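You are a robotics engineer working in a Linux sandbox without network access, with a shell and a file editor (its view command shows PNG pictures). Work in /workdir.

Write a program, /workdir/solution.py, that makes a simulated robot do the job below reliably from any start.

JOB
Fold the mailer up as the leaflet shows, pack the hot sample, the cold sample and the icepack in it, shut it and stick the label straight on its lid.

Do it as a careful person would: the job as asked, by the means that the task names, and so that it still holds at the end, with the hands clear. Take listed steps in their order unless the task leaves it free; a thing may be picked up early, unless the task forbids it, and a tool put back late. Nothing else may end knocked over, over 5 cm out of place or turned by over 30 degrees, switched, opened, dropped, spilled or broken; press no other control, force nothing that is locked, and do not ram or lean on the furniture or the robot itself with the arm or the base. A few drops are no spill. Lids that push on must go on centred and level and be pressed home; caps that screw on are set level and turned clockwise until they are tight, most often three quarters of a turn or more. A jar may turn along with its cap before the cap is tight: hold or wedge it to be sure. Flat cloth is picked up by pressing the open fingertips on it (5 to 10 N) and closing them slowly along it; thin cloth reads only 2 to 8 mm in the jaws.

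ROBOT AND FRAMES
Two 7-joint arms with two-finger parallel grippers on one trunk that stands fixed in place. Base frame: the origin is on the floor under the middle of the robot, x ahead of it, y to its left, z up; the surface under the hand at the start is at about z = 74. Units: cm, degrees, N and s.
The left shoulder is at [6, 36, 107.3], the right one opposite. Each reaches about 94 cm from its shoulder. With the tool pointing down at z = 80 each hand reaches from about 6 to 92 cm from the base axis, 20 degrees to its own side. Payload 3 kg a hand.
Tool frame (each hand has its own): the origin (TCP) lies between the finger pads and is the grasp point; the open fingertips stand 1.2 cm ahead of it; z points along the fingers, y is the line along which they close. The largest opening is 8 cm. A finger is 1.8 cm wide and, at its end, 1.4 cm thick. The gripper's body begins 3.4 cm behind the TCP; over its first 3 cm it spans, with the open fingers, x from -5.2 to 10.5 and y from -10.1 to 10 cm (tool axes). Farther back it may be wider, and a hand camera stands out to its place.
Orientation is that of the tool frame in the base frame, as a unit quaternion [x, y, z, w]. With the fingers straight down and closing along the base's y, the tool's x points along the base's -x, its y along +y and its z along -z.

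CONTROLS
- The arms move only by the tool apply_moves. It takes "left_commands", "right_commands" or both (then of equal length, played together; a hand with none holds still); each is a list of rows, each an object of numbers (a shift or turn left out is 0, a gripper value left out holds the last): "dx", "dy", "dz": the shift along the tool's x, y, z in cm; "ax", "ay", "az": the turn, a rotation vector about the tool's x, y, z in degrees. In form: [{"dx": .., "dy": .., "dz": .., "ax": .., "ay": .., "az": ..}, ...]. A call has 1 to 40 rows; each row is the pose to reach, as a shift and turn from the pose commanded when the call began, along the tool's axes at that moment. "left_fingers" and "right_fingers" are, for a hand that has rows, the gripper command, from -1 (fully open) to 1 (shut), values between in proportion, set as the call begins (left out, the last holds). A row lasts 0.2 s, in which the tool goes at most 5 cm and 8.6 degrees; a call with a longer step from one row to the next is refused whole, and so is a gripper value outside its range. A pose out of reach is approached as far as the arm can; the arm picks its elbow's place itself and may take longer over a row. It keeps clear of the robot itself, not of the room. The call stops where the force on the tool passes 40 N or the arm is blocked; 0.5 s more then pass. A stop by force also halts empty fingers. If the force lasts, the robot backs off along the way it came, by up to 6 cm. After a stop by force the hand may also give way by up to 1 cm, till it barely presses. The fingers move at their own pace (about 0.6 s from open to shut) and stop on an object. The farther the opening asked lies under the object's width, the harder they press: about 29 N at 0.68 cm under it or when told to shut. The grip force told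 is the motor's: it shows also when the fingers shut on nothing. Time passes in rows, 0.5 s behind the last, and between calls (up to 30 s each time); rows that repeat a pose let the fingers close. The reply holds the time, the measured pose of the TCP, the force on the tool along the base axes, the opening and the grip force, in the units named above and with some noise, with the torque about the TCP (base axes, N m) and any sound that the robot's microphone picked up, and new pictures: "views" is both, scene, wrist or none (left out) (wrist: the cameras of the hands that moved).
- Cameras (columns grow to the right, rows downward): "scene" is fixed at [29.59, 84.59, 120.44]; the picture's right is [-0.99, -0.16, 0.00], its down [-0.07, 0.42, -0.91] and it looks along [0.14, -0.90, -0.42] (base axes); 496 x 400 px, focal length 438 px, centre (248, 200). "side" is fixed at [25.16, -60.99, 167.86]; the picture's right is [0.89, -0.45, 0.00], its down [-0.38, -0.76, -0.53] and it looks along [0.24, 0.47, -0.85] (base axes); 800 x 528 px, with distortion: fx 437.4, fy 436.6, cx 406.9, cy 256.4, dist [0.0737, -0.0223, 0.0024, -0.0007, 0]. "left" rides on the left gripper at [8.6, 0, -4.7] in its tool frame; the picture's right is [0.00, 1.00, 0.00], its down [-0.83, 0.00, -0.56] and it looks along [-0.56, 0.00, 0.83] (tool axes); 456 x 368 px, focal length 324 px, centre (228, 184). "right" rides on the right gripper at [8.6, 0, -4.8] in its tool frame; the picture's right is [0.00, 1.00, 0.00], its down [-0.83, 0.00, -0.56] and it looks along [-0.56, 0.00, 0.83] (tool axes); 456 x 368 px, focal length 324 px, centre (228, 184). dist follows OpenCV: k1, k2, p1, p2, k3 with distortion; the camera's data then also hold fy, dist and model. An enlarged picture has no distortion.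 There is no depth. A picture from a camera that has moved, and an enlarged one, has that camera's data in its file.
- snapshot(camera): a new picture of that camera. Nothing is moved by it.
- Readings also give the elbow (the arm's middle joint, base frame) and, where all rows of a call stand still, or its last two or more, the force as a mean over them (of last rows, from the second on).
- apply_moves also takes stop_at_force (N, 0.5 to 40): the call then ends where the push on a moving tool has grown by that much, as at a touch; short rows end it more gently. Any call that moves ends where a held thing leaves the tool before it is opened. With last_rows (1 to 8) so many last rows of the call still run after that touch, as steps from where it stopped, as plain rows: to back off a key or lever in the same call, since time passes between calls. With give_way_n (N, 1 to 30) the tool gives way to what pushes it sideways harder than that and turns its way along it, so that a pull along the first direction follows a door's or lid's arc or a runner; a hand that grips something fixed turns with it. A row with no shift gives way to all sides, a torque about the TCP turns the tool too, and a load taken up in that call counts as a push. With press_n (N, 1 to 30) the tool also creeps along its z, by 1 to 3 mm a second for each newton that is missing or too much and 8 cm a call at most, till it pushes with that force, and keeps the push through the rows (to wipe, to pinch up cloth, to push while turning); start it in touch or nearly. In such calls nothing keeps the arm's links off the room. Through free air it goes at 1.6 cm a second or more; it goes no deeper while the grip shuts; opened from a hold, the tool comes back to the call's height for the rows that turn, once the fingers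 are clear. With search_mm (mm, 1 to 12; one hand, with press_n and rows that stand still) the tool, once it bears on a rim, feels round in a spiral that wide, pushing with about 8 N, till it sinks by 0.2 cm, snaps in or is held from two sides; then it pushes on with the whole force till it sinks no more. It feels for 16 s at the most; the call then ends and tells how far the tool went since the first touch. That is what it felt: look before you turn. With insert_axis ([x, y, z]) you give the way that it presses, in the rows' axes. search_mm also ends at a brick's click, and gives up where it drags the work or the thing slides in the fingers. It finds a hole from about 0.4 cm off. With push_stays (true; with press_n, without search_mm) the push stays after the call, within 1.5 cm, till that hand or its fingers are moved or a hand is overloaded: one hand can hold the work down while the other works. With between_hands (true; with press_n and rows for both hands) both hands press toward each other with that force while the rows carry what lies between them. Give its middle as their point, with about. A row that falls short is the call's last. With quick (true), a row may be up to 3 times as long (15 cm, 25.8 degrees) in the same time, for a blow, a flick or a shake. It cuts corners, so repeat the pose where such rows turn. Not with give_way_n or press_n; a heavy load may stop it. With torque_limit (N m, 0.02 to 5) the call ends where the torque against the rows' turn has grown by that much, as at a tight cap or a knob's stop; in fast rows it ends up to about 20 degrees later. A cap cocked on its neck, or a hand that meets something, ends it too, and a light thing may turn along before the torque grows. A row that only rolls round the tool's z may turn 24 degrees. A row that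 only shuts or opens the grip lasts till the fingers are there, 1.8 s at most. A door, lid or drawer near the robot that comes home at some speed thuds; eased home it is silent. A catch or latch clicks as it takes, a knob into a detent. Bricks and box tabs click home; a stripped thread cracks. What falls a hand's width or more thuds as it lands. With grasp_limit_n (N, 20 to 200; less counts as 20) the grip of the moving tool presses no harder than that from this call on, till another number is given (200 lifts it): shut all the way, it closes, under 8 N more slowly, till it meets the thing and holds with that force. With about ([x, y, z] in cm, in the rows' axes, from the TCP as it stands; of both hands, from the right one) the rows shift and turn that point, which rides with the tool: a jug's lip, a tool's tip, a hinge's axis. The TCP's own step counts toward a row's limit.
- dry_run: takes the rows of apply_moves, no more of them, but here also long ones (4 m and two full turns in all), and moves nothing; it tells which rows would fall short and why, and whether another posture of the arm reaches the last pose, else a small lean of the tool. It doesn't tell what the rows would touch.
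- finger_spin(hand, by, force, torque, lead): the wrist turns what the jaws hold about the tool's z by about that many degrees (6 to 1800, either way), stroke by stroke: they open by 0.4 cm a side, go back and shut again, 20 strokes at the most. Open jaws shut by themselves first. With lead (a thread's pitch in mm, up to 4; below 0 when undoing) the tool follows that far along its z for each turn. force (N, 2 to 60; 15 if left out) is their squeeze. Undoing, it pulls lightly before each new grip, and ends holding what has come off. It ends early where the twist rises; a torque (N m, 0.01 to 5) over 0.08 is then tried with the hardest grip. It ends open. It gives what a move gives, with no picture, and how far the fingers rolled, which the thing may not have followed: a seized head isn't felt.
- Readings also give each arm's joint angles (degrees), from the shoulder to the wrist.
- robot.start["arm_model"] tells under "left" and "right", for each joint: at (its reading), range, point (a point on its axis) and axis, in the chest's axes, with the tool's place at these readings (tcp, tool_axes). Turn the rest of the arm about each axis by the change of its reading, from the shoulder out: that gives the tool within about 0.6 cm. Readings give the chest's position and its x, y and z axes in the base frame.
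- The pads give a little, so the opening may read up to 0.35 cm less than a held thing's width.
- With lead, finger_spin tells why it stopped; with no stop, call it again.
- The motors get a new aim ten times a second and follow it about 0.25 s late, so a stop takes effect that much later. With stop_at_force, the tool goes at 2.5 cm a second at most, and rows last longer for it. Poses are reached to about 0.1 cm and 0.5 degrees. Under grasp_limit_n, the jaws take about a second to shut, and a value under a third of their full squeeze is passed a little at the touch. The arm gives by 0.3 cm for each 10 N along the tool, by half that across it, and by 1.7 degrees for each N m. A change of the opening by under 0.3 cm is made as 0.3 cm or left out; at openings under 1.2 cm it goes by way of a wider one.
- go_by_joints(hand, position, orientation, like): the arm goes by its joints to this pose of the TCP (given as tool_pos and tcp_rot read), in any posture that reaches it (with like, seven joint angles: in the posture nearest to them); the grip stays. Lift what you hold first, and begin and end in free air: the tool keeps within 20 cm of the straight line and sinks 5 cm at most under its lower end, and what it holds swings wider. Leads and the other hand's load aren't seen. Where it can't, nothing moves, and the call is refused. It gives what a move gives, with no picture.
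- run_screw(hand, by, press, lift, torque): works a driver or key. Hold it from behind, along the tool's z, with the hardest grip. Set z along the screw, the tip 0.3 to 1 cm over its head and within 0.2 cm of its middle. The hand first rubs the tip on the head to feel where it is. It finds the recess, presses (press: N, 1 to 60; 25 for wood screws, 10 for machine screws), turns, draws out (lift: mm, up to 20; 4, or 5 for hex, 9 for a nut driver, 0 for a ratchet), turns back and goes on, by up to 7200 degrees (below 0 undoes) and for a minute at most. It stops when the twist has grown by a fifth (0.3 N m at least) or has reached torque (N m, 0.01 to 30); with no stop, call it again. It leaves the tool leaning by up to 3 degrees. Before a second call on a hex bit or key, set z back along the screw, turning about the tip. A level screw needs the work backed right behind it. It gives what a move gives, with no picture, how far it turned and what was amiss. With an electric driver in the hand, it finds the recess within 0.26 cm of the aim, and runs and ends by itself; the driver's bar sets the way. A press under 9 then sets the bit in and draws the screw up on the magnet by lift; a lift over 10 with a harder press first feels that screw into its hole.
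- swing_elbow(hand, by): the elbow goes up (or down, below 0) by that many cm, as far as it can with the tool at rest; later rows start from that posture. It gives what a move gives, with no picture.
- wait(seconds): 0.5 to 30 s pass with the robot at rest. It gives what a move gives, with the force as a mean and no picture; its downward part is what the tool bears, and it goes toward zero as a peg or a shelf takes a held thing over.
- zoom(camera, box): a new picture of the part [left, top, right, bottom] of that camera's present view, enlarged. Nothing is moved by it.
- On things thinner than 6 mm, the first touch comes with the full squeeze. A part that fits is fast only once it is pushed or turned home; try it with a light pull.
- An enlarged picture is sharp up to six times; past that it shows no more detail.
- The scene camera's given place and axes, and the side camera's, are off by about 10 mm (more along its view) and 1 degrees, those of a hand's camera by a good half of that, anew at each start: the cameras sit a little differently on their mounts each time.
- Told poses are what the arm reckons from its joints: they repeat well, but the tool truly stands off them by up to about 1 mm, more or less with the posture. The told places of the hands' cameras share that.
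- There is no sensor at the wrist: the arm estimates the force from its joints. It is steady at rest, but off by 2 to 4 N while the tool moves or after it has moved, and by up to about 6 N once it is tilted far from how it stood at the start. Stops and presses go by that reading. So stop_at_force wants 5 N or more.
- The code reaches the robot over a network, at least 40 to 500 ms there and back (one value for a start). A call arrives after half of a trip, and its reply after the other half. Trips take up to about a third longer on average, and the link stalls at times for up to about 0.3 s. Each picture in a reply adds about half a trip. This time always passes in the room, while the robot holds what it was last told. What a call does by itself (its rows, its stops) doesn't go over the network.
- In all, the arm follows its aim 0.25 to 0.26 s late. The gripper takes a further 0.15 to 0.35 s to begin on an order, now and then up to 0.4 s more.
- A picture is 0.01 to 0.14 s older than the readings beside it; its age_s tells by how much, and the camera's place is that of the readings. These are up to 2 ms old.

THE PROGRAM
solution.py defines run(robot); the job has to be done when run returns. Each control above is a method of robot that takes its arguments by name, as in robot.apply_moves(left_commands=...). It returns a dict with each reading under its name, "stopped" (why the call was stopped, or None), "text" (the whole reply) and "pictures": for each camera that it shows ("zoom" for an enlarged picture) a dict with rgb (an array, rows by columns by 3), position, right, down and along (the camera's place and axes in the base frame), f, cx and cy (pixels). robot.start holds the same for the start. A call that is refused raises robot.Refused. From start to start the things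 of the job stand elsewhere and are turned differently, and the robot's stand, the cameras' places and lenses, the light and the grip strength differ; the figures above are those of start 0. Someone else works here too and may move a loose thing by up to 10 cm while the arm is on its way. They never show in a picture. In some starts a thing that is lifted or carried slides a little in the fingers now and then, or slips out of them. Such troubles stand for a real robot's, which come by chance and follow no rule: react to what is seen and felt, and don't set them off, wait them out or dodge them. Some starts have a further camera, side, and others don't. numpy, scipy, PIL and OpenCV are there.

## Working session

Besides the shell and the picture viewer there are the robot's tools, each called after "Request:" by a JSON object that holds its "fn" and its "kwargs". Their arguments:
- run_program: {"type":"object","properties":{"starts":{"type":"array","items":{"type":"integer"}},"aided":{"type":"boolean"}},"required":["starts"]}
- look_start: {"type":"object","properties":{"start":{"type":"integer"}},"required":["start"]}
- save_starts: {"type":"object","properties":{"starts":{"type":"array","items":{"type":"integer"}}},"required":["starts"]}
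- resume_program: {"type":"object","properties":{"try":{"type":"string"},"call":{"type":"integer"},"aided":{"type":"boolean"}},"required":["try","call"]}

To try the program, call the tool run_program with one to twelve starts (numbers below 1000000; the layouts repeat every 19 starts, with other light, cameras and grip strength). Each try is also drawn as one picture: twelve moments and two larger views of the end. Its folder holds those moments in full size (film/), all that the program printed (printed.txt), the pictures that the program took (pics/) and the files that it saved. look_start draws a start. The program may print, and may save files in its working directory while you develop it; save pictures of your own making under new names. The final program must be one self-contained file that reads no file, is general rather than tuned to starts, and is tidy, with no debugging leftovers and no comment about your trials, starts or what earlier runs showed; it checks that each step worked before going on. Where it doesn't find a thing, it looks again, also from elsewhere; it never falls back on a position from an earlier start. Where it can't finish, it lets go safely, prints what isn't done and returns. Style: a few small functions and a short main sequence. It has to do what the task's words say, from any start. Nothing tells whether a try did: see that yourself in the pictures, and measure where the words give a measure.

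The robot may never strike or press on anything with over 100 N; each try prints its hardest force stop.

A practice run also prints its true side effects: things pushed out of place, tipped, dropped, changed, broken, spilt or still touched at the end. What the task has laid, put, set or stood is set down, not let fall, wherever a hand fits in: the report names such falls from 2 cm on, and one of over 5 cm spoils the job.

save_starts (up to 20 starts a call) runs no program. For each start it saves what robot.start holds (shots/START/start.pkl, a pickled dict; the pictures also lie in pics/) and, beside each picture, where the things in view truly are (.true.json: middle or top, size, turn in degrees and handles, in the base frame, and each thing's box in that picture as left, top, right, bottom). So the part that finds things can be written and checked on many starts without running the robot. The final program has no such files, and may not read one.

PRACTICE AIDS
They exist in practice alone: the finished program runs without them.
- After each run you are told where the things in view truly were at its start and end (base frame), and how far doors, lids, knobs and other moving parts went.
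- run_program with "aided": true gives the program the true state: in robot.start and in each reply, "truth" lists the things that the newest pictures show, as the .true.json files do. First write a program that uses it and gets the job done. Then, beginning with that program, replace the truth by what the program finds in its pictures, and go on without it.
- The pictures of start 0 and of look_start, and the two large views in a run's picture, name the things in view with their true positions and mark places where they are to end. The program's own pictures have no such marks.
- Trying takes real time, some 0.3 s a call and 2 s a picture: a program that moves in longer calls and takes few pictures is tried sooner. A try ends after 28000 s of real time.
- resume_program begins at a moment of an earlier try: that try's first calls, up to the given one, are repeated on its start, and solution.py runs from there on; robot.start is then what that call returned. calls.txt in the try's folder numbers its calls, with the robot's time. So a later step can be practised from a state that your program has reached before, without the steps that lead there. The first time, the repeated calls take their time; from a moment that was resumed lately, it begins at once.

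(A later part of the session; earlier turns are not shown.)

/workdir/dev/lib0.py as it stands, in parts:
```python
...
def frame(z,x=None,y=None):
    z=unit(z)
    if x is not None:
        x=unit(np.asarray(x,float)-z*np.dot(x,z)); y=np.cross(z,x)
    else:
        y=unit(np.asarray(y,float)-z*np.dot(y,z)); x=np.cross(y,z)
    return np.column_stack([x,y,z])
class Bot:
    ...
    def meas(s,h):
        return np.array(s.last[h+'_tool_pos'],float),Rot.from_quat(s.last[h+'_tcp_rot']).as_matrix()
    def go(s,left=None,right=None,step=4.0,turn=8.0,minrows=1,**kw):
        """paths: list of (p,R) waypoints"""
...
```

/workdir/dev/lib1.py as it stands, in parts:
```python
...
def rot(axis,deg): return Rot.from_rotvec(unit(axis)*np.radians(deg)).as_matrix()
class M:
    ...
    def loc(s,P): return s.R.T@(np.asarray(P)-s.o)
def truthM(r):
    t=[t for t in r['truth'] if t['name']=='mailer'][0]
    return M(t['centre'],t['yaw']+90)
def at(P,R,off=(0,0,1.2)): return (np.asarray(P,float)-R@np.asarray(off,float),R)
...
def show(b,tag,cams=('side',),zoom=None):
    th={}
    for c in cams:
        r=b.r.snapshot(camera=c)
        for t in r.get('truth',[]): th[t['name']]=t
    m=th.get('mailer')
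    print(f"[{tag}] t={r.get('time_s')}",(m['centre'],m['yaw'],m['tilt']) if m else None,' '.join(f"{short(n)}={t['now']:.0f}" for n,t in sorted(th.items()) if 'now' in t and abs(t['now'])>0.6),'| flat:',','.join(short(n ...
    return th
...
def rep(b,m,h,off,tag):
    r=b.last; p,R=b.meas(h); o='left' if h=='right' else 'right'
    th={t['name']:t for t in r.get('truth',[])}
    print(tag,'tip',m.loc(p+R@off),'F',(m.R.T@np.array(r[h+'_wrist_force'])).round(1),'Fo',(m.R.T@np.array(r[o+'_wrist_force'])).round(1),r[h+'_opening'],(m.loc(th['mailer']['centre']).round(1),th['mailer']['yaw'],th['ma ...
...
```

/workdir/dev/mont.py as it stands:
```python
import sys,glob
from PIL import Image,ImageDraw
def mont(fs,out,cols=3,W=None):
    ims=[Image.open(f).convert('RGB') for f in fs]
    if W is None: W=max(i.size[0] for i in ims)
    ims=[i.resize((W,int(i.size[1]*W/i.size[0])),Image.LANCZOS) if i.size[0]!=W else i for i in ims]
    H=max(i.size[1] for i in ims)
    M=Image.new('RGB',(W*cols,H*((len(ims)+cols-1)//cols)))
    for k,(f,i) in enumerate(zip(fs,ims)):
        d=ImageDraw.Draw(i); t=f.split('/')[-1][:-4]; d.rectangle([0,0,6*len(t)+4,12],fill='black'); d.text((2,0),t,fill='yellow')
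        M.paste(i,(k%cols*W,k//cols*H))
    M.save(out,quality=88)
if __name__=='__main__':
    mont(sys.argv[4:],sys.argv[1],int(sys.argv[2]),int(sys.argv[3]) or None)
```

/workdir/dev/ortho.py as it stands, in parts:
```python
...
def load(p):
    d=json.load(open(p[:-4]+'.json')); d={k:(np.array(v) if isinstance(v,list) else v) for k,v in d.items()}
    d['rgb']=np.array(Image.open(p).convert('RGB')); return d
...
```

```bash
cd /workdir; ls; ls dev runs; cat dev/lib0.py dev/lib1.py
```

```text
dev
dump.py
pics
runs
shots
solution.py
start0
dev:
kin.py
lib0.py
lib1.py
mont.py
ortho.py

runs:
002_start0
003_start0
004_start6
005_start6
006_start6
007_start6
008_start6
009_start6
010_start6
011_start6
012_start6
013_start7
014_start7
015_start7
016_start7
017_start7
import numpy as np
from scipy.spatial.transform import Rotation as Rot, Slerp
np.set_printoptions(precision=2,suppress=True,linewidth=200)
def unit(v):
    v=np.asarray(v,float); return v/np.linalg.norm(v)
def frame(z,x=None,y=None):
    z=unit(z)
    if x is not None:
        x=unit(np.asarray(x,float)-z*np.dot(x,z)); y=np.cross(z,x)
    else:
        y=unit(np.asarray(y,float)-z*np.dot(y,z)); x=np.cross(y,z)
    return np.column_stack([x,y,z])
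class Bot:
    def __init__(s,robot):
        s.r=robot; s.last=robot.start
        s.cmd={h:s.meas(h) for h in('left','right')}
    def meas(s,h):
        return np.array(s.last[h+'_tool_pos'],float),Rot.from_quat(s.last[h+'_tcp_rot']).as_matrix()
    def go(s,left=None,right=None,step=4.0,turn=8.0,minrows=1,**kw):
        """paths: list of (p,R) waypoints"""
        paths={h:p for h,p in(('left',left),('right',right)) if p is not None}
        n=max(len(p) for p in paths.values())
        for h in paths: paths[h]=[s.cmd[h]]+list(paths[h])+[paths[h][-1]]*(n-len(paths[h]))
        rows={h:[] for h in paths}
        for i in range(n):
            k=minrows
            for h,P in paths.items():
                k=max(k,int(np.ceil(np.linalg.norm(np.subtract(P[i+1][0],P[i][0]))/step)),int(np.ceil(np.degrees(Rot.from_matrix(P[i][1].T@P[i+1][1]).magnitude())/turn)))
            for h,P in paths.items():
                rv=Rot.from_matrix(P[i][1].T@P[i+1][1]).as_rotvec()
                for j in range(1,k+1):
                    t=j/k
                    rows[h].append((np.array(P[i][0])*(1-t)+np.array(P[i+1][0])*t,P[i][1]@Rot.from_rotvec(rv*t).as_matrix()))
        N=len(next(iter(rows.values())))
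        views=kw.pop('views',None)
        for a in range(0,N,40):
            args=dict(kw)
            if views and a+40>=N: args['views']=views
            for h in rows:
                p0,R0=s.cmd[h]; L=[]
                for p,R in rows[h][a:a+40]:
                    d=R0.T@(p-p0); w=np.degrees(Rot.from_matrix(R0.T@R).as_rotvec())
                    L.append(dict(zip(('dx','dy','dz','ax','ay','az'),map(float,[*d,*w]))))
                args[h+'_commands']=L
            s.last=s.r.apply_moves(**args)
            for h in rows: s.cmd[h]=rows[h][a:a+40][-1]
            if s.last['stopped']:
                print('STOPPED',s.last['stopped'])
                for h in rows: s.cmd[h]=s.meas(h)
                break
        for h in rows:
            e=np.linalg.norm(s.meas(h)[0]-s.cmd[h][0])
            if e>0.7:
                print('off',h,round(e,2),s.meas(h)[0],s.cmd[h][0],s.last[h+'_joint angles'],[l for l in s.last['text'].split('\n') if len(l)>70])
                if e>1.0: s.cmd[h]=s.meas(h)
        return s.last
Z=np.array([0,0,1.])
def rot(axis,deg): return Rot.from_rotvec(unit(axis)*np.radians(deg)).as_matrix()
class M:
    def __init__(s,c,ang,z=74.0):
        s.o=np.array([c[0],c[1],z]); s.R=rot(Z,ang); s.u=s.R[:,0]; s.v=s.R[:,1]; s.ang=ang
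    def p(s,u,v,z): return s.o+s.R@np.array([u,v,z],float)
    def loc(s,P): return s.R.T@(np.asarray(P)-s.o)
def truthM(r):
    t=[t for t in r['truth'] if t['name']=='mailer'][0]
    return M(t['centre'],t['yaw']+90)
def at(P,R,off=(0,0,1.2)): return (np.asarray(P,float)-R@np.asarray(off,float),R)
SH={'mailer front wall':'F','mailer back wall':'B','mailer lid':'lid','mailer tuck flap':'tuck'}
def short(n):
    if n in SH: return SH[n]
    w=n.split()[1:]
    return w[0][0].upper()+{'front ear':'fe','back ear':'be','outer wall':'ow','wall top':'wt','inner wall':'iw','lid wing':'wing'}[' '.join(w[1:])]
def show(b,tag,cams=('side',),zoom=None):
    th={}
    for c in cams:
        r=b.r.snapshot(camera=c)
        for t in r.get('truth',[]): th[t['name']]=t
    m=th.get('mailer')
    print(f"[{tag}] t={r.get('time_s')}",(m['centre'],m['yaw'],m['tilt']) if m else None,' '.join(f"{short(n)}={t['now']:.0f}" for n,t in sorted(th.items()) if 'now' in t and abs(t['now'])>0.6),'| flat:',','.join(short(n) for n,t in sorted(th.items()) if 'now' in t and abs(t['now'])<=0.6))
    return th
def forces(b,tag=''):
    r=b.last
    print('  ',tag,'L',np.array(r['left_tool_pos']),r['left_wrist_force'],'R',np.array(r['right_tool_pos']),r['right_wrist_force'],r['left_opening'],r['right_opening'], [k for k in r if 'sound' in k or 'heard' in k], [l for l in r['text'].split('\n') if 'click' in l or 'sound' in l or 'heard' in l])
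def rep(b,m,h,off,tag):
    r=b.last; p,R=b.meas(h); o='left' if h=='right' else 'right'
    th={t['name']:t for t in r.get('truth',[])}
    print(tag,'tip',m.loc(p+R@off),'F',(m.R.T@np.array(r[h+'_wrist_force'])).round(1),'Fo',(m.R.T@np.array(r[o+'_wrist_force'])).round(1),r[h+'_opening'],(m.loc(th['mailer']['centre']).round(1),th['mailer']['yaw'],th['mailer']['tilt']) if 'mailer' in th else '',' '.join(f"{short(n)}={t['now']:.1f}" for n,t in sorted(th.items()) if 'now' in t and abs(t['now'])>0.25),[l for l in r['text'].split('\n') if 'click' in l or 'sound' in l or 'heard' in l] or '')
def rows_for(b,h,poses):
    p0,R0=b.cmd[h]; L=[]
    for p,R in poses:
        d=R0.T@(np.asarray(p)-p0); w=np.degrees(Rot.from_matrix(R0.T@R).as_rotvec())
        L.append(dict(zip(('dx','dy','dz','ax','ay','az'),map(float,[*d,*w]))))
    return L
def ori(h,yaw,lean,leandir):
    """yaw: camera azimuth turned outward from 'toward the robot'; lean of the body toward azimuth leandir (deg, mirrored for the right)"""
    s=1 if h=='left' else -1
    R=rot(Z,-s*yaw)@frame(-Z,x=[-1,0,0])
    d=np.array([np.cos(np.radians(leandir)),s*np.sin(np.radians(leandir)),0])
    return rot(np.cross(Z,d),lean)@R
```

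```bash
cd /workdir; sed -n '/^def run/,$p' solution.py; ls start0 start0/pics; ls shots/0 shots/0/pics
```

```text
def run(robot):
    b=Bot(robot); m=truthM(robot.start)
    RL=rot(m.v,20)@frame(-Z,x=m.u)
    R0=frame(-Z,x=m.v)
    R0=frame(-Z,x=-m.v)
    sy=np.sign(R0[:,1]@-m.u); off=(0,4*sy,1.0)
    def tilt(a): return rot(m.v,-a)@R0
    V=-3
    b.go(right=[at(m.p(-13,V,12),rot(Z,-60)@R0,off),at(m.p(-13,V,12),R0,off)],right_fingers=-1)
    b.go(left=[at(m.p(20,V,15),RL)],right=[at(m.p(-13,V,1.2),tilt(3),off)],left_fingers=-1)
    b.go(left=[at(m.p(20,V,1.2),RL)])
    b.go(left=[at(m.p(20,V,-0.05),RL)]*3,step=0.2); rep(b,m,'left',(0,0,1.2),'hold')
    P=lambda t:rep(b,m,'right',off,t)
    r=b.go(right=[at(m.p(-13.0,V,0.2),tilt(3),off)]*3,step=0.2); P('touch')
    b.go(right=[at(m.p(-11.7,V,0.2),tilt(3),off)]*2,step=0.2,views='wrist'); P('push')
    for z,a,du in ((0.7,8,0.02),(1.5,22,0.08),(2.5,40,0.25),(3.5,55,0.55)):
        b.go(right=[at(m.p(-11.7+du,V,z),tilt(a),off)],step=0.2,turn=3,views='wrist'); P(z)
    b.go(right=[at(m.p(-9.8,V,2.9),tilt(55),off)],step=0.3,views='wrist'); P('under')
    show(b,'',('side',))
    b.go(left=[at(m.p(20,V,3),RL),at(m.p(1.5,0,3),RL)]); show(b,'free')
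    b.go(left=[at(m.p(1.5,0,0.1),RL)]*2,step=0.3); show(b,'held')
    def pt(th,L): return at(m.p(-5.5-L*np.cos(np.radians(th)),V,0.2+L*np.sin(np.radians(th))),tilt(55),off)
    for top in (45,60,90):
        b.go(right=[pt(t,5.2) for t in range(35,top+1,5)],views='wrist'); P(f'at {top}')
        b.go(right=[pt(t,5.2) for t in range(top,20,-10)]+[pt(20,5.2)],views='wrist'); P(f'rel {top}')
start0:
pics

start0/pics:
000_left.json
000_left.png
000_right.json
000_right.png
000_scene.json
000_scene.png
000_side.json
000_side.png
shots/0:
pics
start.pkl

shots/0/pics:
000_left.json
000_left.png
000_left.true.json
000_right.json
000_right.png
000_right.true.json
000_scene.json
000_scene.png
000_scene.true.json
000_side.json
000_side.png
000_side.true.json
```

View /workdir/start0/pics/000_side.png

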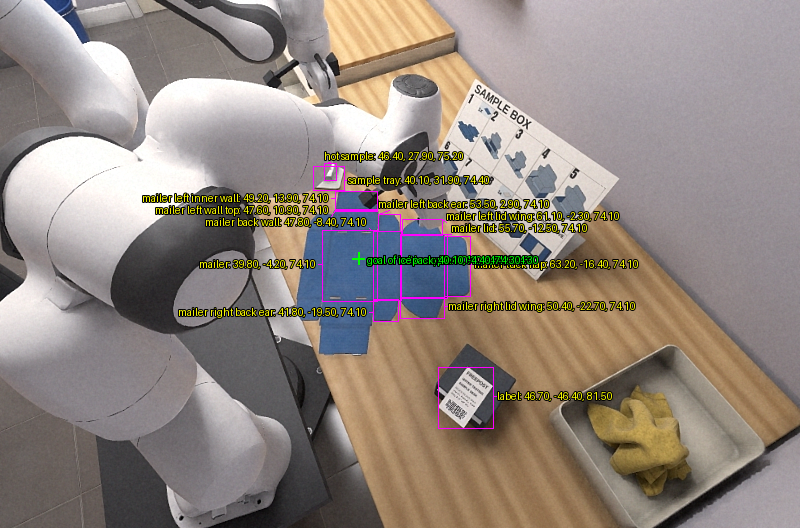

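```bash
cd /workdir; ls pics; ls runs/002_start0 runs/002_start0/pics | head -60; cat shots/0/pics/000_side.true.json | python3 -c "
import json,sys
d=json.load(sys.stdin)
for t in (d if isinstance(d,list) else d.get('things',d)): print(t)" | cut -c1-420
```

```text
runs/002_start0:
calls.txt
film
film.png
pics
printed.txt
solution.py

runs/002_start0/pics:
000_left.json
000_left.png
000_right.json
000_right.png
000_scene.json
000_scene.png
000_side.json
000_side.png
001_zoom.json
001_zoom.png
002_zoom.json
002_zoom.png
003_zoom.json
003_zoom.png
004_zoom.json
004_zoom.png
005_zoom.json
005_zoom.png
006_zoom.json
006_zoom.png
{'name': 'mailer', 'centre': [39.8, -4.2, 74.1], 'size': [20.6, 11.8, 0.3], 'yaw': -117.0, 'tilt': 0, 'foot_top_z': [74.0, 74.3], 'box': [322, 230, 377, 301]}
{'name': 'hot sample', 'centre': [46.4, 27.9, 75.2], 'size': [8.2, 4.0, 1.7], 'yaw': 55.0, 'tilt': 0, 'foot_top_z': [74.4, 76.1], 'box': [324, 163, 336, 180]}
{'name': 'mailer inside', 'top': [40.1, -4.4, 74.3], 'size': [16.2, 9.1], 'yaw': -117.0}
{'name': 'cold sample', 'centre': [40.1, 31.9, 75.2], 'size': [8.2, 4.0, 1.7], 'yaw': 58.0, 'tilt': 0, 'foot_top_z': [74.4, 76.1]}
{'name': 'icepack', 'centre': [33.7, 35.8, 75.2], 'size': [8.2, 4.4, 1.7], 'yaw': 61.0, 'tilt': 0, 'foot_top_z': [74.4, 76.1]}
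{'name': 'label', 'centre': [46.7, -46.4, 81.5], 'size': [6.0, 10.0, 0.0], 'yaw': -66.0, 'tilt': 0, 'foot_top_z': [81.4, 81.6], 'box': [438, 367, 493, 428]}
{'name': 'mailer lid', 'centre': [55.7, -12.5, 74.1], 'moves': 'turns', 'axis': [-0.46, -0.89, 0.0], 'pivot': [50.6, -9.8, 74.1], 'now': -0.0, 'shut_open': [90.0, 0.0], 'box': [400, 234, 447, 298]}
{'name': 'mailer back wall', 'centre': [47.8, -8.4, 74.1], 'moves': 'turns', 'axis': [-0.46, -0.89, 0.0], 'pivot': [45.0, -6.9, 74.1], 'now': -0.0, 'shut_open': [90.0, 0.0], 'box': [373, 231, 401, 300]}
{'name': 'mailer tuck flap', 'centre': [63.2, -16.4, 74.1], 'handles': [[65.0, -17.3, 74.1]], 'moves': 'turns', 'axis': [-0.46, -0.89, 0.0], 'pivot': [60.7, -15.1, 74.1], 'now': -0.0, 'shut_open': [90.0, 0.0], 'box': [444, 236, 470, 296]}
{'name': 'mailer left lid wing', 'centre': [61.1, -2.3, 74.1], 'handles': [[63.2, -0.8, 74.1]], 'moves': 'turns', 'axis': [0.89, -0.46, 0.0], 'pivot': [59.8, -4.2, 74.1], 'now': 0.0, 'shut_open': [90.0, 0.0], 'box': [402, 219, 442, 235]}
{'name': 'mailer right lid wing', 'centre': [50.4, -22.7, 74.1], 'handles': [[50.4, -25.3, 74.1]], 'moves': 'turns', 'axis': [-0.89, 0.46, 0.0], 'pivot': [51.3, -20.6, 74.1], 'now': 0.0, 'shut_open': [90.0, 0.0], 'box': [400, 297, 444, 318]}
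{'name': 'mailer left back ear', 'centre': [53.5, 2.9, 74.1], 'handles': [[54.1, 4.9, 74.1]], 'moves': 'turns', 'axis': [0.89, -0.46, 0.0], 'pivot': [52.5, 0.5, 74.1], 'now': 0.0, 'shut_open': [90.0, 0.0], 'box': [378, 214, 400, 231]}
{'name': 'mailer right back ear', 'centre': [41.8, -19.5, 74.1], 'handles': [[40.5, -21.2, 74.1]], 'moves': 'turns', 'axis': [-0.89, 0.46, 0.0], 'pivot': [43.2, -17.3, 74.1], 'now': 0.0, 'shut_open': [90.0, 0.0], 'box': [373, 299, 398, 321]}
{'name': 'sample tray', 'centre': [40.1, 31.9, 74.4], 'size': [15.0, 24.0, 0.9], 'yaw': 58.0, 'tilt': 0, 'foot_top_z': [74.0, 74.9], 'box': [313, 166, 344, 190]}
{'name': 'mailer left inner wall', 'centre': [49.2, 13.9, 74.1], 'handles': [[50.2, 16.0, 74.1]], 'moves': 'turns', 'axis': [0.89, -0.46, 0.0], 'pivot': [47.7, 11.2, 74.1], 'now': 0.0, 'shut_open': [90.0, 0.0], 'box': [335, 191, 377, 210]}
{'name': 'mailer left wall top', 'centre': [47.6, 10.9, 74.1], 'moves': 'turns', 'axis': [0.89, -0.46, 0.0], 'pivot': [47.4, 10.6, 74.1], 'now': 0.0, 'shut_open': [90.0, 0.0], 'box': [335, 209, 377, 211]}
```

```bash
cd /workdir; ls pics runs/002_start0/pics; python3 dev/mont.py /tmp/m.jpg 2 700 runs/002_start0/pics/00[1-4]_zoom.png
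```

```text
pics:

runs/002_start0/pics:
000_left.json
000_left.png
000_right.json
000_right.png
000_scene.json
000_scene.png
000_side.json
000_side.png
001_zoom.json
001_zoom.png
002_zoom.json
002_zoom.png
003_zoom.json
003_zoom.png
004_zoom.json
004_zoom.png
005_zoom.json
005_zoom.png
006_zoom.json
006_zoom.png
```

View /tmp/m.jpg

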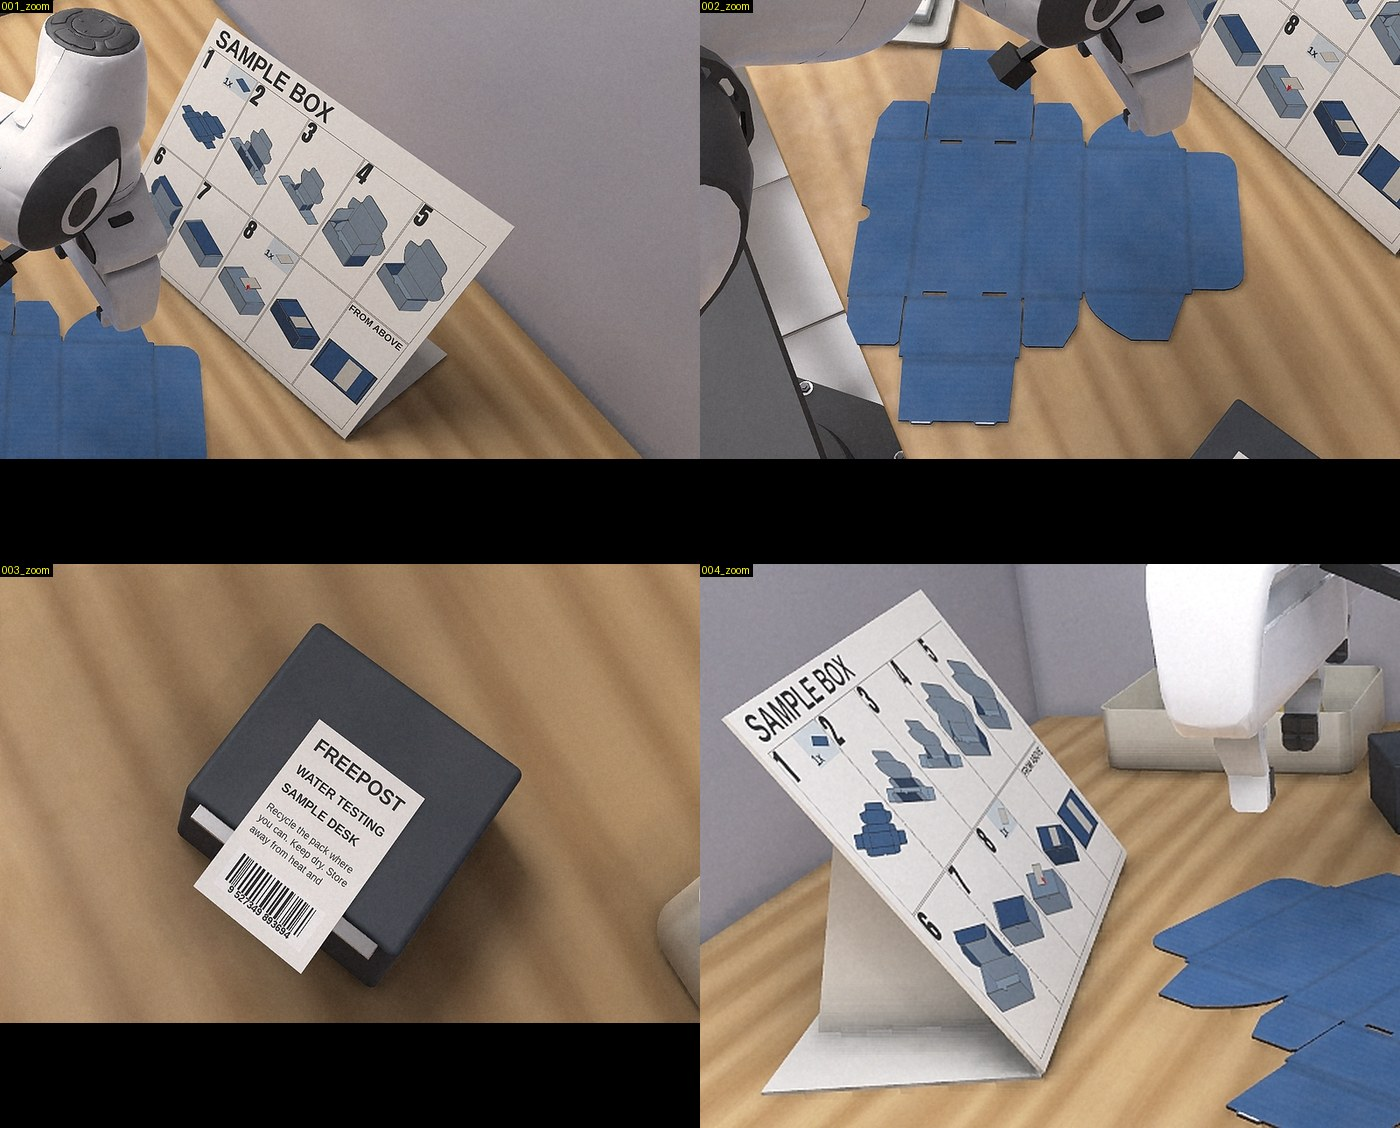

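```bash
cd /workdir; cat > dev/e18.py <<'EOF'
def run(robot):
    b=Bot(robot); m=truthM(robot.start)
    R0=frame(-Z,x=-m.v)
    sy=np.sign(R0[:,1]@m.u)
    def tilt(a): return rot(m.v,a)@R0      # body leans inward (+u)
    V=-3
    def pose(a,w,ub,z): return at(m.p(ub,V,z),tilt(a),(0,sy*(w/2+1.4),1.2))
    P=lambda t:rep(b,m,'right',(0,-sy*b.last['right_opening']/2,1.2),t)
    b.go(right=[at(m.p(-8,V,12),rot(Z,-60)@R0),at(m.p(-8,V,12),R0)],right_fingers=-1)
    b.go(left=[at(m.p(20,15,20),b.cmd['left'][1])])
    UB=-12.2-0.25+9.4
    b.go(right=[pose(-1,8,UB,1.2)])
    b.go(right=[pose(-1,8,UB,-0.45)]*3,step=0.3,views='wrist'); P('press')
    b.go(right=[pose(-1,8,UB,-0.45)]*6,right_fingers=1-2*6.5/8,grasp_limit_n=20); P('grip'); print(b.last['right_gripper_force'])
    w0=b.last['right_opening']; d=(w0+1.4)-6.3
    def wa(a):
        a=np.radians(a); return d*np.cos(a)+np.sqrt(6.3**2-(d*np.sin(a))**2)-1.4
    UB2=UB-(8-w0)/2
    for a in (8,20,33):
        b.go(right=[pose(a,wa(a),UB2,-0.45)],turn=4,views='wrist'); P(f'a={a} w={wa(a):.2f}'); print(b.last['right_gripper_force'])
    show(b,'up',('side',))
    b.go(right=[pose(33,wa(33),UB2,0.6)],step=0.5,right_fingers=-1)
    p,R=b.cmd['right']
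    b.go(right=[(p+6*Z,R)],views='wrist'); P('rel')
    show(b,'rel',('side',))
    robot.wait(seconds=10); show(b,'10s',('side',))
EOF
cat > dev/mk.sh <<'EOF'
#!/bin/bash
cd /workdir; cat dev/lib0.py dev/lib1.py "$@" > solution.py; python3 -m py_compile solution.py
EOF
chmod +x dev/mk.sh; dev/mk.sh dev/e18.py
```

```text
(no output)
```

Request:
{"fn": "run_program", "kwargs": {"starts": [7], "aided": true}}

```text
start 7: the program ran to its end; ended at 34 s after 14 calls; force stops 0; side effects: none; picture: runs/018_start7/film.png
truly, at the start (base frame, cm): mailer middle [51.4, -0.5, 74.1], turned -23.0 degrees; hot sample middle [43.2, 47.8, 75.2], turned -141.0 degrees; mailer inside top [51.6, -0.2, 74.3], turned -23.0 degrees; cold sample middle [48.2, 42.2, 75.2], turned -138.0 degrees; icepack middle [53.2, 36.6, 75.2], turned -135.0 degrees; label middle [57.3, -32.7, 81.5], turned -103.0 degrees; sample tray middle [48.2, 42.2, 74.4], turned -138.0 degrees; mailer left lid wing middle [47.8, 20.5, 74.1], turned to 0.0 degrees (shut 90.0, open 0.0); mailer tuck flap middle [61.7, 23.9, 74.1], turned to -0.0 degrees (shut 90.0, open 0.0); mailer right outer wall middle [63.9, -5.7, 74.1], turned to -0.0 degrees (shut 90.0, open 0.0); mailer front wall middle [48.0, -8.8, 74.1], turned to 0.0 degrees (shut 90.0, open 0.0); mailer right front ear middle [59.6, -13.6, 74.1], turned to -0.0 degrees (shut 90.0, open 0.0); mailer right wall top middle [67.1, -7.1, 74.1], turned to 0.0 degrees (shut 90.0, open 0.0); mailer back wall middle [55.0, 7.8, 74.1], turned to -0.0 degrees (shut 90.0, open 0.0); mailer right back ear middle [66.5, 2.8, 74.1], turned to 0.0 degrees (shut 90.0, open 0.0); mailer right inner wall middle [70.3, -8.4,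 74.1], turned to 0.0 degrees (shut 90.0, open 0.0)
truly, at the end (base frame, cm): mailer middle [51.9, 0.4, 74.2], turned -22.0 degrees; hot sample middle [43.2, 47.8, 75.2], turned -141.0 degrees; mailer inside top [52.0, 0.7, 74.3], turned -22.0 degrees; cold sample middle [48.2, 42.2, 75.2], turned -138.0 degrees; icepack middle [53.2, 36.6, 75.2], turned -135.0 degrees; label middle [57.3, -32.7, 81.5], turned -103.0 degrees; mailer front wall middle [48.5, -8.0, 74.2], turned to 0.5 degrees (shut 90.0, open 0.0); mailer right front ear middle [60.2, -12.6, 74.2], turned to 0.3 degrees (shut 90.0, open 0.0); mailer right outer wall middle [64.4, -4.7, 74.2], turned to 0.2 degrees (shut 90.0, open 0.0); mailer left front ear middle [36.8, -3.2, 74.2], turned to 0.1 degrees (shut 90.0, open 0.0); mailer right wall top middle [67.6, -6.0, 74.2], turned to -0.1 degrees (shut 90.0, open 0.0); mailer back wall middle [55.2, 8.8, 74.2], turned to -0.0 degrees (shut 90.0, open 0.0); mailer left outer wall middle [39.3, 5.4, 74.2], turned to 0.3 degrees (shut 90.0, open 0.0); mailer left lid wing middle [47.9, 21.4, 74.2], turned to 0.1 degrees (shut 90.0, open 0.0); mailer right inner wall middle [70.8, -7.3, 74.2], turned to -0.1 degrees (shut 90.0, open 0.0); mailer right back ear middle [66.9, 3.9, 74.2], turned to 0.1 degrees (shut 90.0, open 0.0)
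truly, parts that move: mailer left lid wing turns from 90 (shut) to 0 (open) degrees: 0 at the start, 0 to 0.1 on the way, 0.1 at the end; mailer tuck flap turns from 90 (shut) to 0 (open) degrees: -0 at the start, -0 to -0 on the way, -0 at the end; mailer right outer wall turns from 90 (shut) to 0 (open) degrees: -0 at the start, -0 to 0.7 on the way, 0.2 at the end; mailer front wall turns from 90 (shut) to 0 (open) degrees: 0 at the start, 0 to 9.8 on the way, 0.5 at the end; mailer right front ear turns from 90 (shut) to 0 (open) degrees: -0 at the start, -0 to 0.3 on the way, 0.3 at the end; mailer right wall top turns from 90 (shut) to 0 (open) degrees: 0 at the start, -0.1 to 0 on the way, -0.1 at the end; mailer back wall turns from 90 (shut) to 0 (open) degrees: -0 at the start, -0 to -0 on the way, -0 at the end; mailer right back ear turns from 90 (shut) to 0 (open) degrees: 0 at the start, 0 to 0.1 on the way, 0.1 at the end
press tip [-12.37  -3.     0.01] F [-4.4  6.7 17.4] Fo [ 1.3  0.8 -2.6] 7.91 (array([ 0. , -0.1,  0.1]), -23.0, 0)  
grip tip [-11.88  -3.03   0.03] F [-4.4  3.5 17.3] Fo [ 1.3  0.8 -2.7] 6.9 (array([ 0.2, -0. ,  0.1]), -22.0, 0) F=0.3 Row=0.3 
11.1
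a=8 w=6.87 tip [-11.63  -3.11   1.07] F [-4.1  1.8 10.3] Fo [ 1.3  0.5 -2.5] 6.62 (array([ 0.4, -0.1,  0.1]), -22.0, 0) F=9.8 Row=0.7 
3.7
a=20 w=6.74 tip [-11.04  -3.03   2.78] F [-2.3  0.8 12.1] Fo [ 0.9  0.4 -2.6] 6.42 (array([ 0.5, -0.1,  0.1]), -22.0, 0) Row=0.5 
0.0
a=33 w=6.48 tip [-10.18  -3.02   4.25] F [-5.   1.  13.5] Fo [ 0.8  0.4 -2.7] 6.3 (array([ 0.5, -0.1,  0.1]), -22.0, 0) Row=0.5 
0.0
[up] t=None ([51.7, -0.1, 74.1], -22.0, 0)  | flat: B,F,Lfe,Lwing,Low,Rbe,Rfe,Riw,Row,Rwt
rel tip [-10.91  -3.05  11.34] F [-0.8  0.   0.8] Fo [ 0.8  0.5 -2.1] 8.0 (array([ 1. , -0.1,  0.2]), -22.0, 0) F=0.5 Low=0.3 Rfe=0.3 
[rel] t=None ([51.9, 0.4, 74.2], -22.0, 0)  | flat: B,F,Lfe,Lwing,Low,Rbe,Rfe,Riw,Row,Rwt
[10s] t=None ([51.9, 0.4, 74.2], -22.0, 0)  | flat: B,F,Lfe,Lwing,Low,Rbe,Rfe,Riw,Row,Rwt
```

```bash
cd /workdir; cat > dev/e19.py <<'EOF'
def run(robot):
    b=Bot(robot); m=truthM(robot.start)
    P0=np.array([36,-28,74.0])
    R0=frame(-Z,x=[0,-1,0])
    b.go(right=[at(P0+12*Z,rot(Z,-45)@R0),at(P0+12*Z,R0)],right_fingers=-1)
    for ax,angs in ((1,(2,6,10,15,20,27,35)),(0,(0,4,8,15,25,-8,-15,-25,-35,-45))):
      for a in angs:
        if ax==1: R=R0@rot([1,0,0],-a); off=(0,5.4,1.2)
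        else: R=R0@rot([0,1,0],a); off=(0.875*np.sign(a),0,1.2)
        if (R@np.array(off))[2]>(R@(np.array(off)*[-1,-1,1]))[2]: off=np.array(off)*[-1,-1,1]
        b.go(right=[at(P0+0.6*Z,R,off)])
        b.go(right=[at(P0-0.55*Z,R,off)]*3,step=0.4)
        p,Rm=b.meas('right'); d=-Rm[2]
        print(ax,a,'down in tool',d.round(4).tolist(),'support',round(p[2]-74,3),'box',round(abs(d[0])*0.875+abs(d[1])*5.4+d[2]*1.2,3),b.last['right_wrist_force'],b.last['right_opening'])
        b.go(right=[at(P0+1*Z,R,off)])
EOF
dev/mk.sh dev/e19.py
```

```text
(no output)
```

Request:
{"fn": "run_program", "kwargs": {"starts": [7], "aided": true}}

```text
start 7: the program ran to its end; ended at 60 s after 52 calls; force stops 6, the hardest at 40 N; side effects: none; picture: runs/019_start7/film.png
truly, at the start (base frame, cm): mailer middle [51.4, -0.5, 74.1], turned -23.0 degrees; hot sample middle [43.2, 47.8, 75.2], turned -141.0 degrees; mailer inside top [51.6, -0.2, 74.3], turned -23.0 degrees; cold sample middle [48.2, 42.2, 75.2], turned -138.0 degrees; icepack middle [53.2, 36.6, 75.2], turned -135.0 degrees; label middle [57.3, -32.7, 81.5], turned -103.0 degrees; sample tray middle [48.2, 42.2, 74.4], turned -138.0 degrees; mailer left lid wing middle [47.8, 20.5, 74.1], turned to 0.0 degrees (shut 90.0, open 0.0); mailer tuck flap middle [61.7, 23.9, 74.1], turned to -0.0 degrees (shut 90.0, open 0.0); mailer right outer wall middle [63.9, -5.7, 74.1], turned to -0.0 degrees (shut 90.0, open 0.0); mailer front wall middle [48.0, -8.8, 74.1], turned to 0.0 degrees (shut 90.0, open 0.0); mailer right front ear middle [59.6, -13.6, 74.1], turned to -0.0 degrees (shut 90.0, open 0.0); mailer right wall top middle [67.1, -7.1, 74.1], turned to 0.0 degrees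 (shut 90.0, open 0.0); mailer back wall middle [55.0, 7.8, 74.1], turned to -0.0 degrees (shut 90.0, open 0.0); mailer right back ear middle [66.5, 2.8, 74.1], turned to 0.0 degrees (shut 90.0, open 0.0); mailer right inner wall middle [70.3, -8.4, 74.1], turned to 0.0 degrees (shut 90.0, open 0.0)
truly, at the end (base frame, cm): mailer middle [51.4, -0.5, 74.1], turned -23.0 degrees; hot sample middle [43.2, 47.8, 75.2], turned -141.0 degrees; mailer inside top [51.6, -0.2, 74.3], turned -23.0 degrees; cold sample middle [48.2, 42.2, 75.2], turned -138.0 degrees; icepack middle [53.2, 36.6, 75.2], turned -135.0 degrees; label middle [57.3, -32.7, 81.5], turned -103.0 degrees; mailer front wall middle [48.0, -8.8, 74.1], turned to 0.0 degrees (shut 90.0, open 0.0); mailer left front ear middle [36.4, -3.9, 74.1], turned to -0.0 degrees (shut 90.0, open 0.0); label feeder middle [60.5, -33.4, 77.7], turned -103.0 degrees; mailer right front ear middle [59.6, -13.6, 74.1], turned to -0.0 degrees (shut 90.0, open 0.0); sample tray middle [48.2, 42.2, 74.4], turned -138.0 degrees; mailer left outer wall middle [39.0, 4.7, 74.1], turned to -0.0 degrees (shut 90.0, open 0.0); mailer left lid wing middle [47.8, 20.5, 74.1], turned to 0.0 degrees (shut 90.0, open 0.0); mailer tuck flap middle [61.7, 23.9, 74.1], turned to -0.0 degrees (shut 90.0, open 0.0); mailer left wall top middle [35.8, 6.0, 74.1], turned to 0.0 degrees (shut 90.0, open 0.0); mailer left inner wall middle [32.6, 7.4, 74.1], turned to 0.0 degrees (shut 90.0, open 0.0)
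truly, parts that move: mailer left lid wing turns from 90 (shut) to 0 (open) degrees: 0 at the start, 0 to 0 on the way, 0 at the end; mailer tuck flap turns from 90 (shut) to 0 (open) degrees: -0 at the start, -0 to -0 on the way, -0 at the end; mailer right outer wall turns from 90 (shut) to 0 (open) degrees: -0 at the start, -0 to -0 on the way, -0 at the end; mailer front wall turns from 90 (shut) to 0 (open) degrees: 0 at the start, 0 to 0 on the way, 0 at the end; mailer right front ear turns from 90 (shut) to 0 (open) degrees: -0 at the start, -0 to -0 on the way, -0 at the end; mailer right wall top turns from 90 (shut) to 0 (open) degrees: 0 at the start, 0 to 0 on the way, 0 at the end; mailer back wall turns from 90 (shut) to 0 (open) degrees: -0 at the start, -0 to -0 on the way, -0 at the end; mailer right back ear turns from 90 (shut) to 0 (open) degrees: 0 at the start, 0 to 0 on the way, 0 at the end
014, -0.0127, 0.9999] support 1.32 box 1.27 [-5.3, 1.6, 14.8] 7.91
1 6 down in tool [-0.0001, -0.082, 0.9966] support 1.67 box 1.639 [-3.4, 1.6, 14.0] 7.94
1 10 down in tool [-0.0001, -0.1522, 0.9884] support 2.03 box 2.008 [-6.8, 0.6, 18.0] 7.87
1 15 down in tool [0.0028, -0.2387, 0.9711] support 2.48 box 2.457 [-8.0, 0.2, 16.7] 7.82
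1 20 down in tool [-0.0, -0.3208, 0.9471] support 2.88 box 2.869 [-7.1, 0.1, 18.4] 7.82
1 27 down in tool [0.0003, -0.441, 0.8975] support 3.47 box 3.459 [-8.1, 0.0, 19.0] 7.77
1 35 down in tool [0.0012, -0.5625, 0.8268] support 4.01 box 4.031 [-7.8, -1.8, 19.4] 7.75
STOPPED stopped in row 3 (right hand): the force on the tool passed its limit at 40 N (the readings are from after the stop); the commanded pose is now the measured one
0 0 down in tool [-0.0042, 0.0014, 1.0] support 1.25 box 1.211 [-0.6, 0.8, 1.4] 8.0
0 4 down in tool [-0.0608, 0.0015, 0.9981] support 1.31 box 1.259 [-1.1, 1.8, 22.5] 7.96
STOPPED stopped in row 3 (right hand): the force on the tool passed its limit at 40 N (the readings are from after the stop); the commanded pose is now the measured one
0 8 down in tool [-0.1396, 0.0043, 0.9902] support 1.37 box 1.334 [-0.1, -0.1, 1.2] 8.0
STOPPED stopped in row 4 (right hand): the force on the tool passed its limit at 40 N (the readings are from after the stop); the commanded pose is now the measured one
0 15 down in tool [-0.2594, 0.0018, 0.9658] support 1.43 box 1.395 [-0.8, -0.8, 0.9] 8.0
0 25 down in tool [-0.4252, 0.0012, 0.9051] support 1.49 box 1.465 [-2.9, 0.3, 23.0] 7.98
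0 -8 down in tool [0.1354, 0.0001, 0.9908] support 1.37 box 1.308 [-4.1, 2.1, 23.1] 7.98
STOPPED stopped in row 3 (right hand): the force on the tool passed its limit at 40 N (the readings are from after the stop); the commanded pose is now the measured one
0 -15 down in tool [0.254, 0.001, 0.9672] support 1.47 box 1.388 [-2.0, 0.0, 1.5] 8.0
0 -25 down in tool [0.4224, 0.0003, 0.9064] support 1.51 box 1.459 [-3.4, 3.8, 22.8] 7.98
0 -35 down in tool [0.578, -0.0005, 0.8161] support 1.55 box 1.488 [-6.7, 3.6, 24.3] 7.98
STOPPED stopped in row 2 (right hand): the force on the tool passed its limit at 40 N (the readings are from after the stop); the commanded pose is now the measured one
STOPPED stopped in row 2 (right hand): the force on the tool passed its limit at 40 N (the readings are from after the stop); the commanded pose is now the measured one
0 -45 down in tool [0.6248, -0.0, 0.7808] support 2.2 box 1.484 [-2.9, -0.7, 0.7] 8.0
```

```bash
cd /workdir; cat > dev/e18.py <<'EOF'
def run(robot):
    b=Bot(robot); m=truthM(robot.start)
    R0=frame(-Z,x=-m.v)
    sy=np.sign(R0[:,1]@m.u)
    def tilt(a): return rot(m.v,a)@R0      # body leans inward (+u)
    V=-3
    def pose(a,w,ub,z): return at(m.p(ub,V,z),tilt(a),(0,sy*(w/2+1.4),1.2))
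    def P(t):
        w=b.last['right_opening']; p,R=b.meas('right')
        rep(b,m,'right',(0,-sy*w/2,1.2),t); print('    Bin',m.loc(p+R@[0,sy*w/2,1.2]),'Bout',m.loc(p+R@[0,sy*(w/2+1.4),1.2]),'grip',b.last['right_gripper_force'],b.last['right_wrist_torque'])
    b.go(right=[at(m.p(-8,V,12),rot(Z,-60)@R0),at(m.p(-8,V,12),R0)],right_fingers=-1)
    b.go(left=[at(m.p(20,15,20),b.cmd['left'][1])])
    UB=-12.2-0.25+9.4
    b.go(right=[pose(1,8,UB,0.8)]); P('air')
    for z in (0.1,-0.2,-0.5):
        b.go(right=[pose(1,8,UB,z)]*3,step=0.15); P(f'press {z}')
    D=-0.75
    b.go(right=[pose(1,8,UB,D)]*3,step=0.15); P(f'press')
    b.go(right=[pose(1,8,UB,D)]*6,right_fingers=1-2*6.2/8,grasp_limit_n=20); P('grip')
    w0=b.last['right_opening']; d=(w0+1.4)-6.3
    def wa(a):
        a=np.radians(a); return d*np.cos(a)+np.sqrt(6.3**2-(d*np.sin(a))**2)-1.4
    UB2=UB-(8-w0)/2
    for a in (8,20,33):
        b.go(right=[pose(a,wa(a),UB2,D)],turn=4,views='wrist'); P(f'a={a} w={wa(a):.2f}')
    show(b,'up',('side',))
    b.go(right=[pose(33,wa(33),UB2,0.6)],step=0.5,right_fingers=-1)
    p,R=b.cmd['right']
    b.go(right=[(p+6*Z,R)],views='wrist'); P('rel')
    show(b,'rel',('side',))
    robot.wait(seconds=10); show(b,'10s',('side',))
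EOF
dev/mk.sh dev/e18.py
```

```text
(no output)
```

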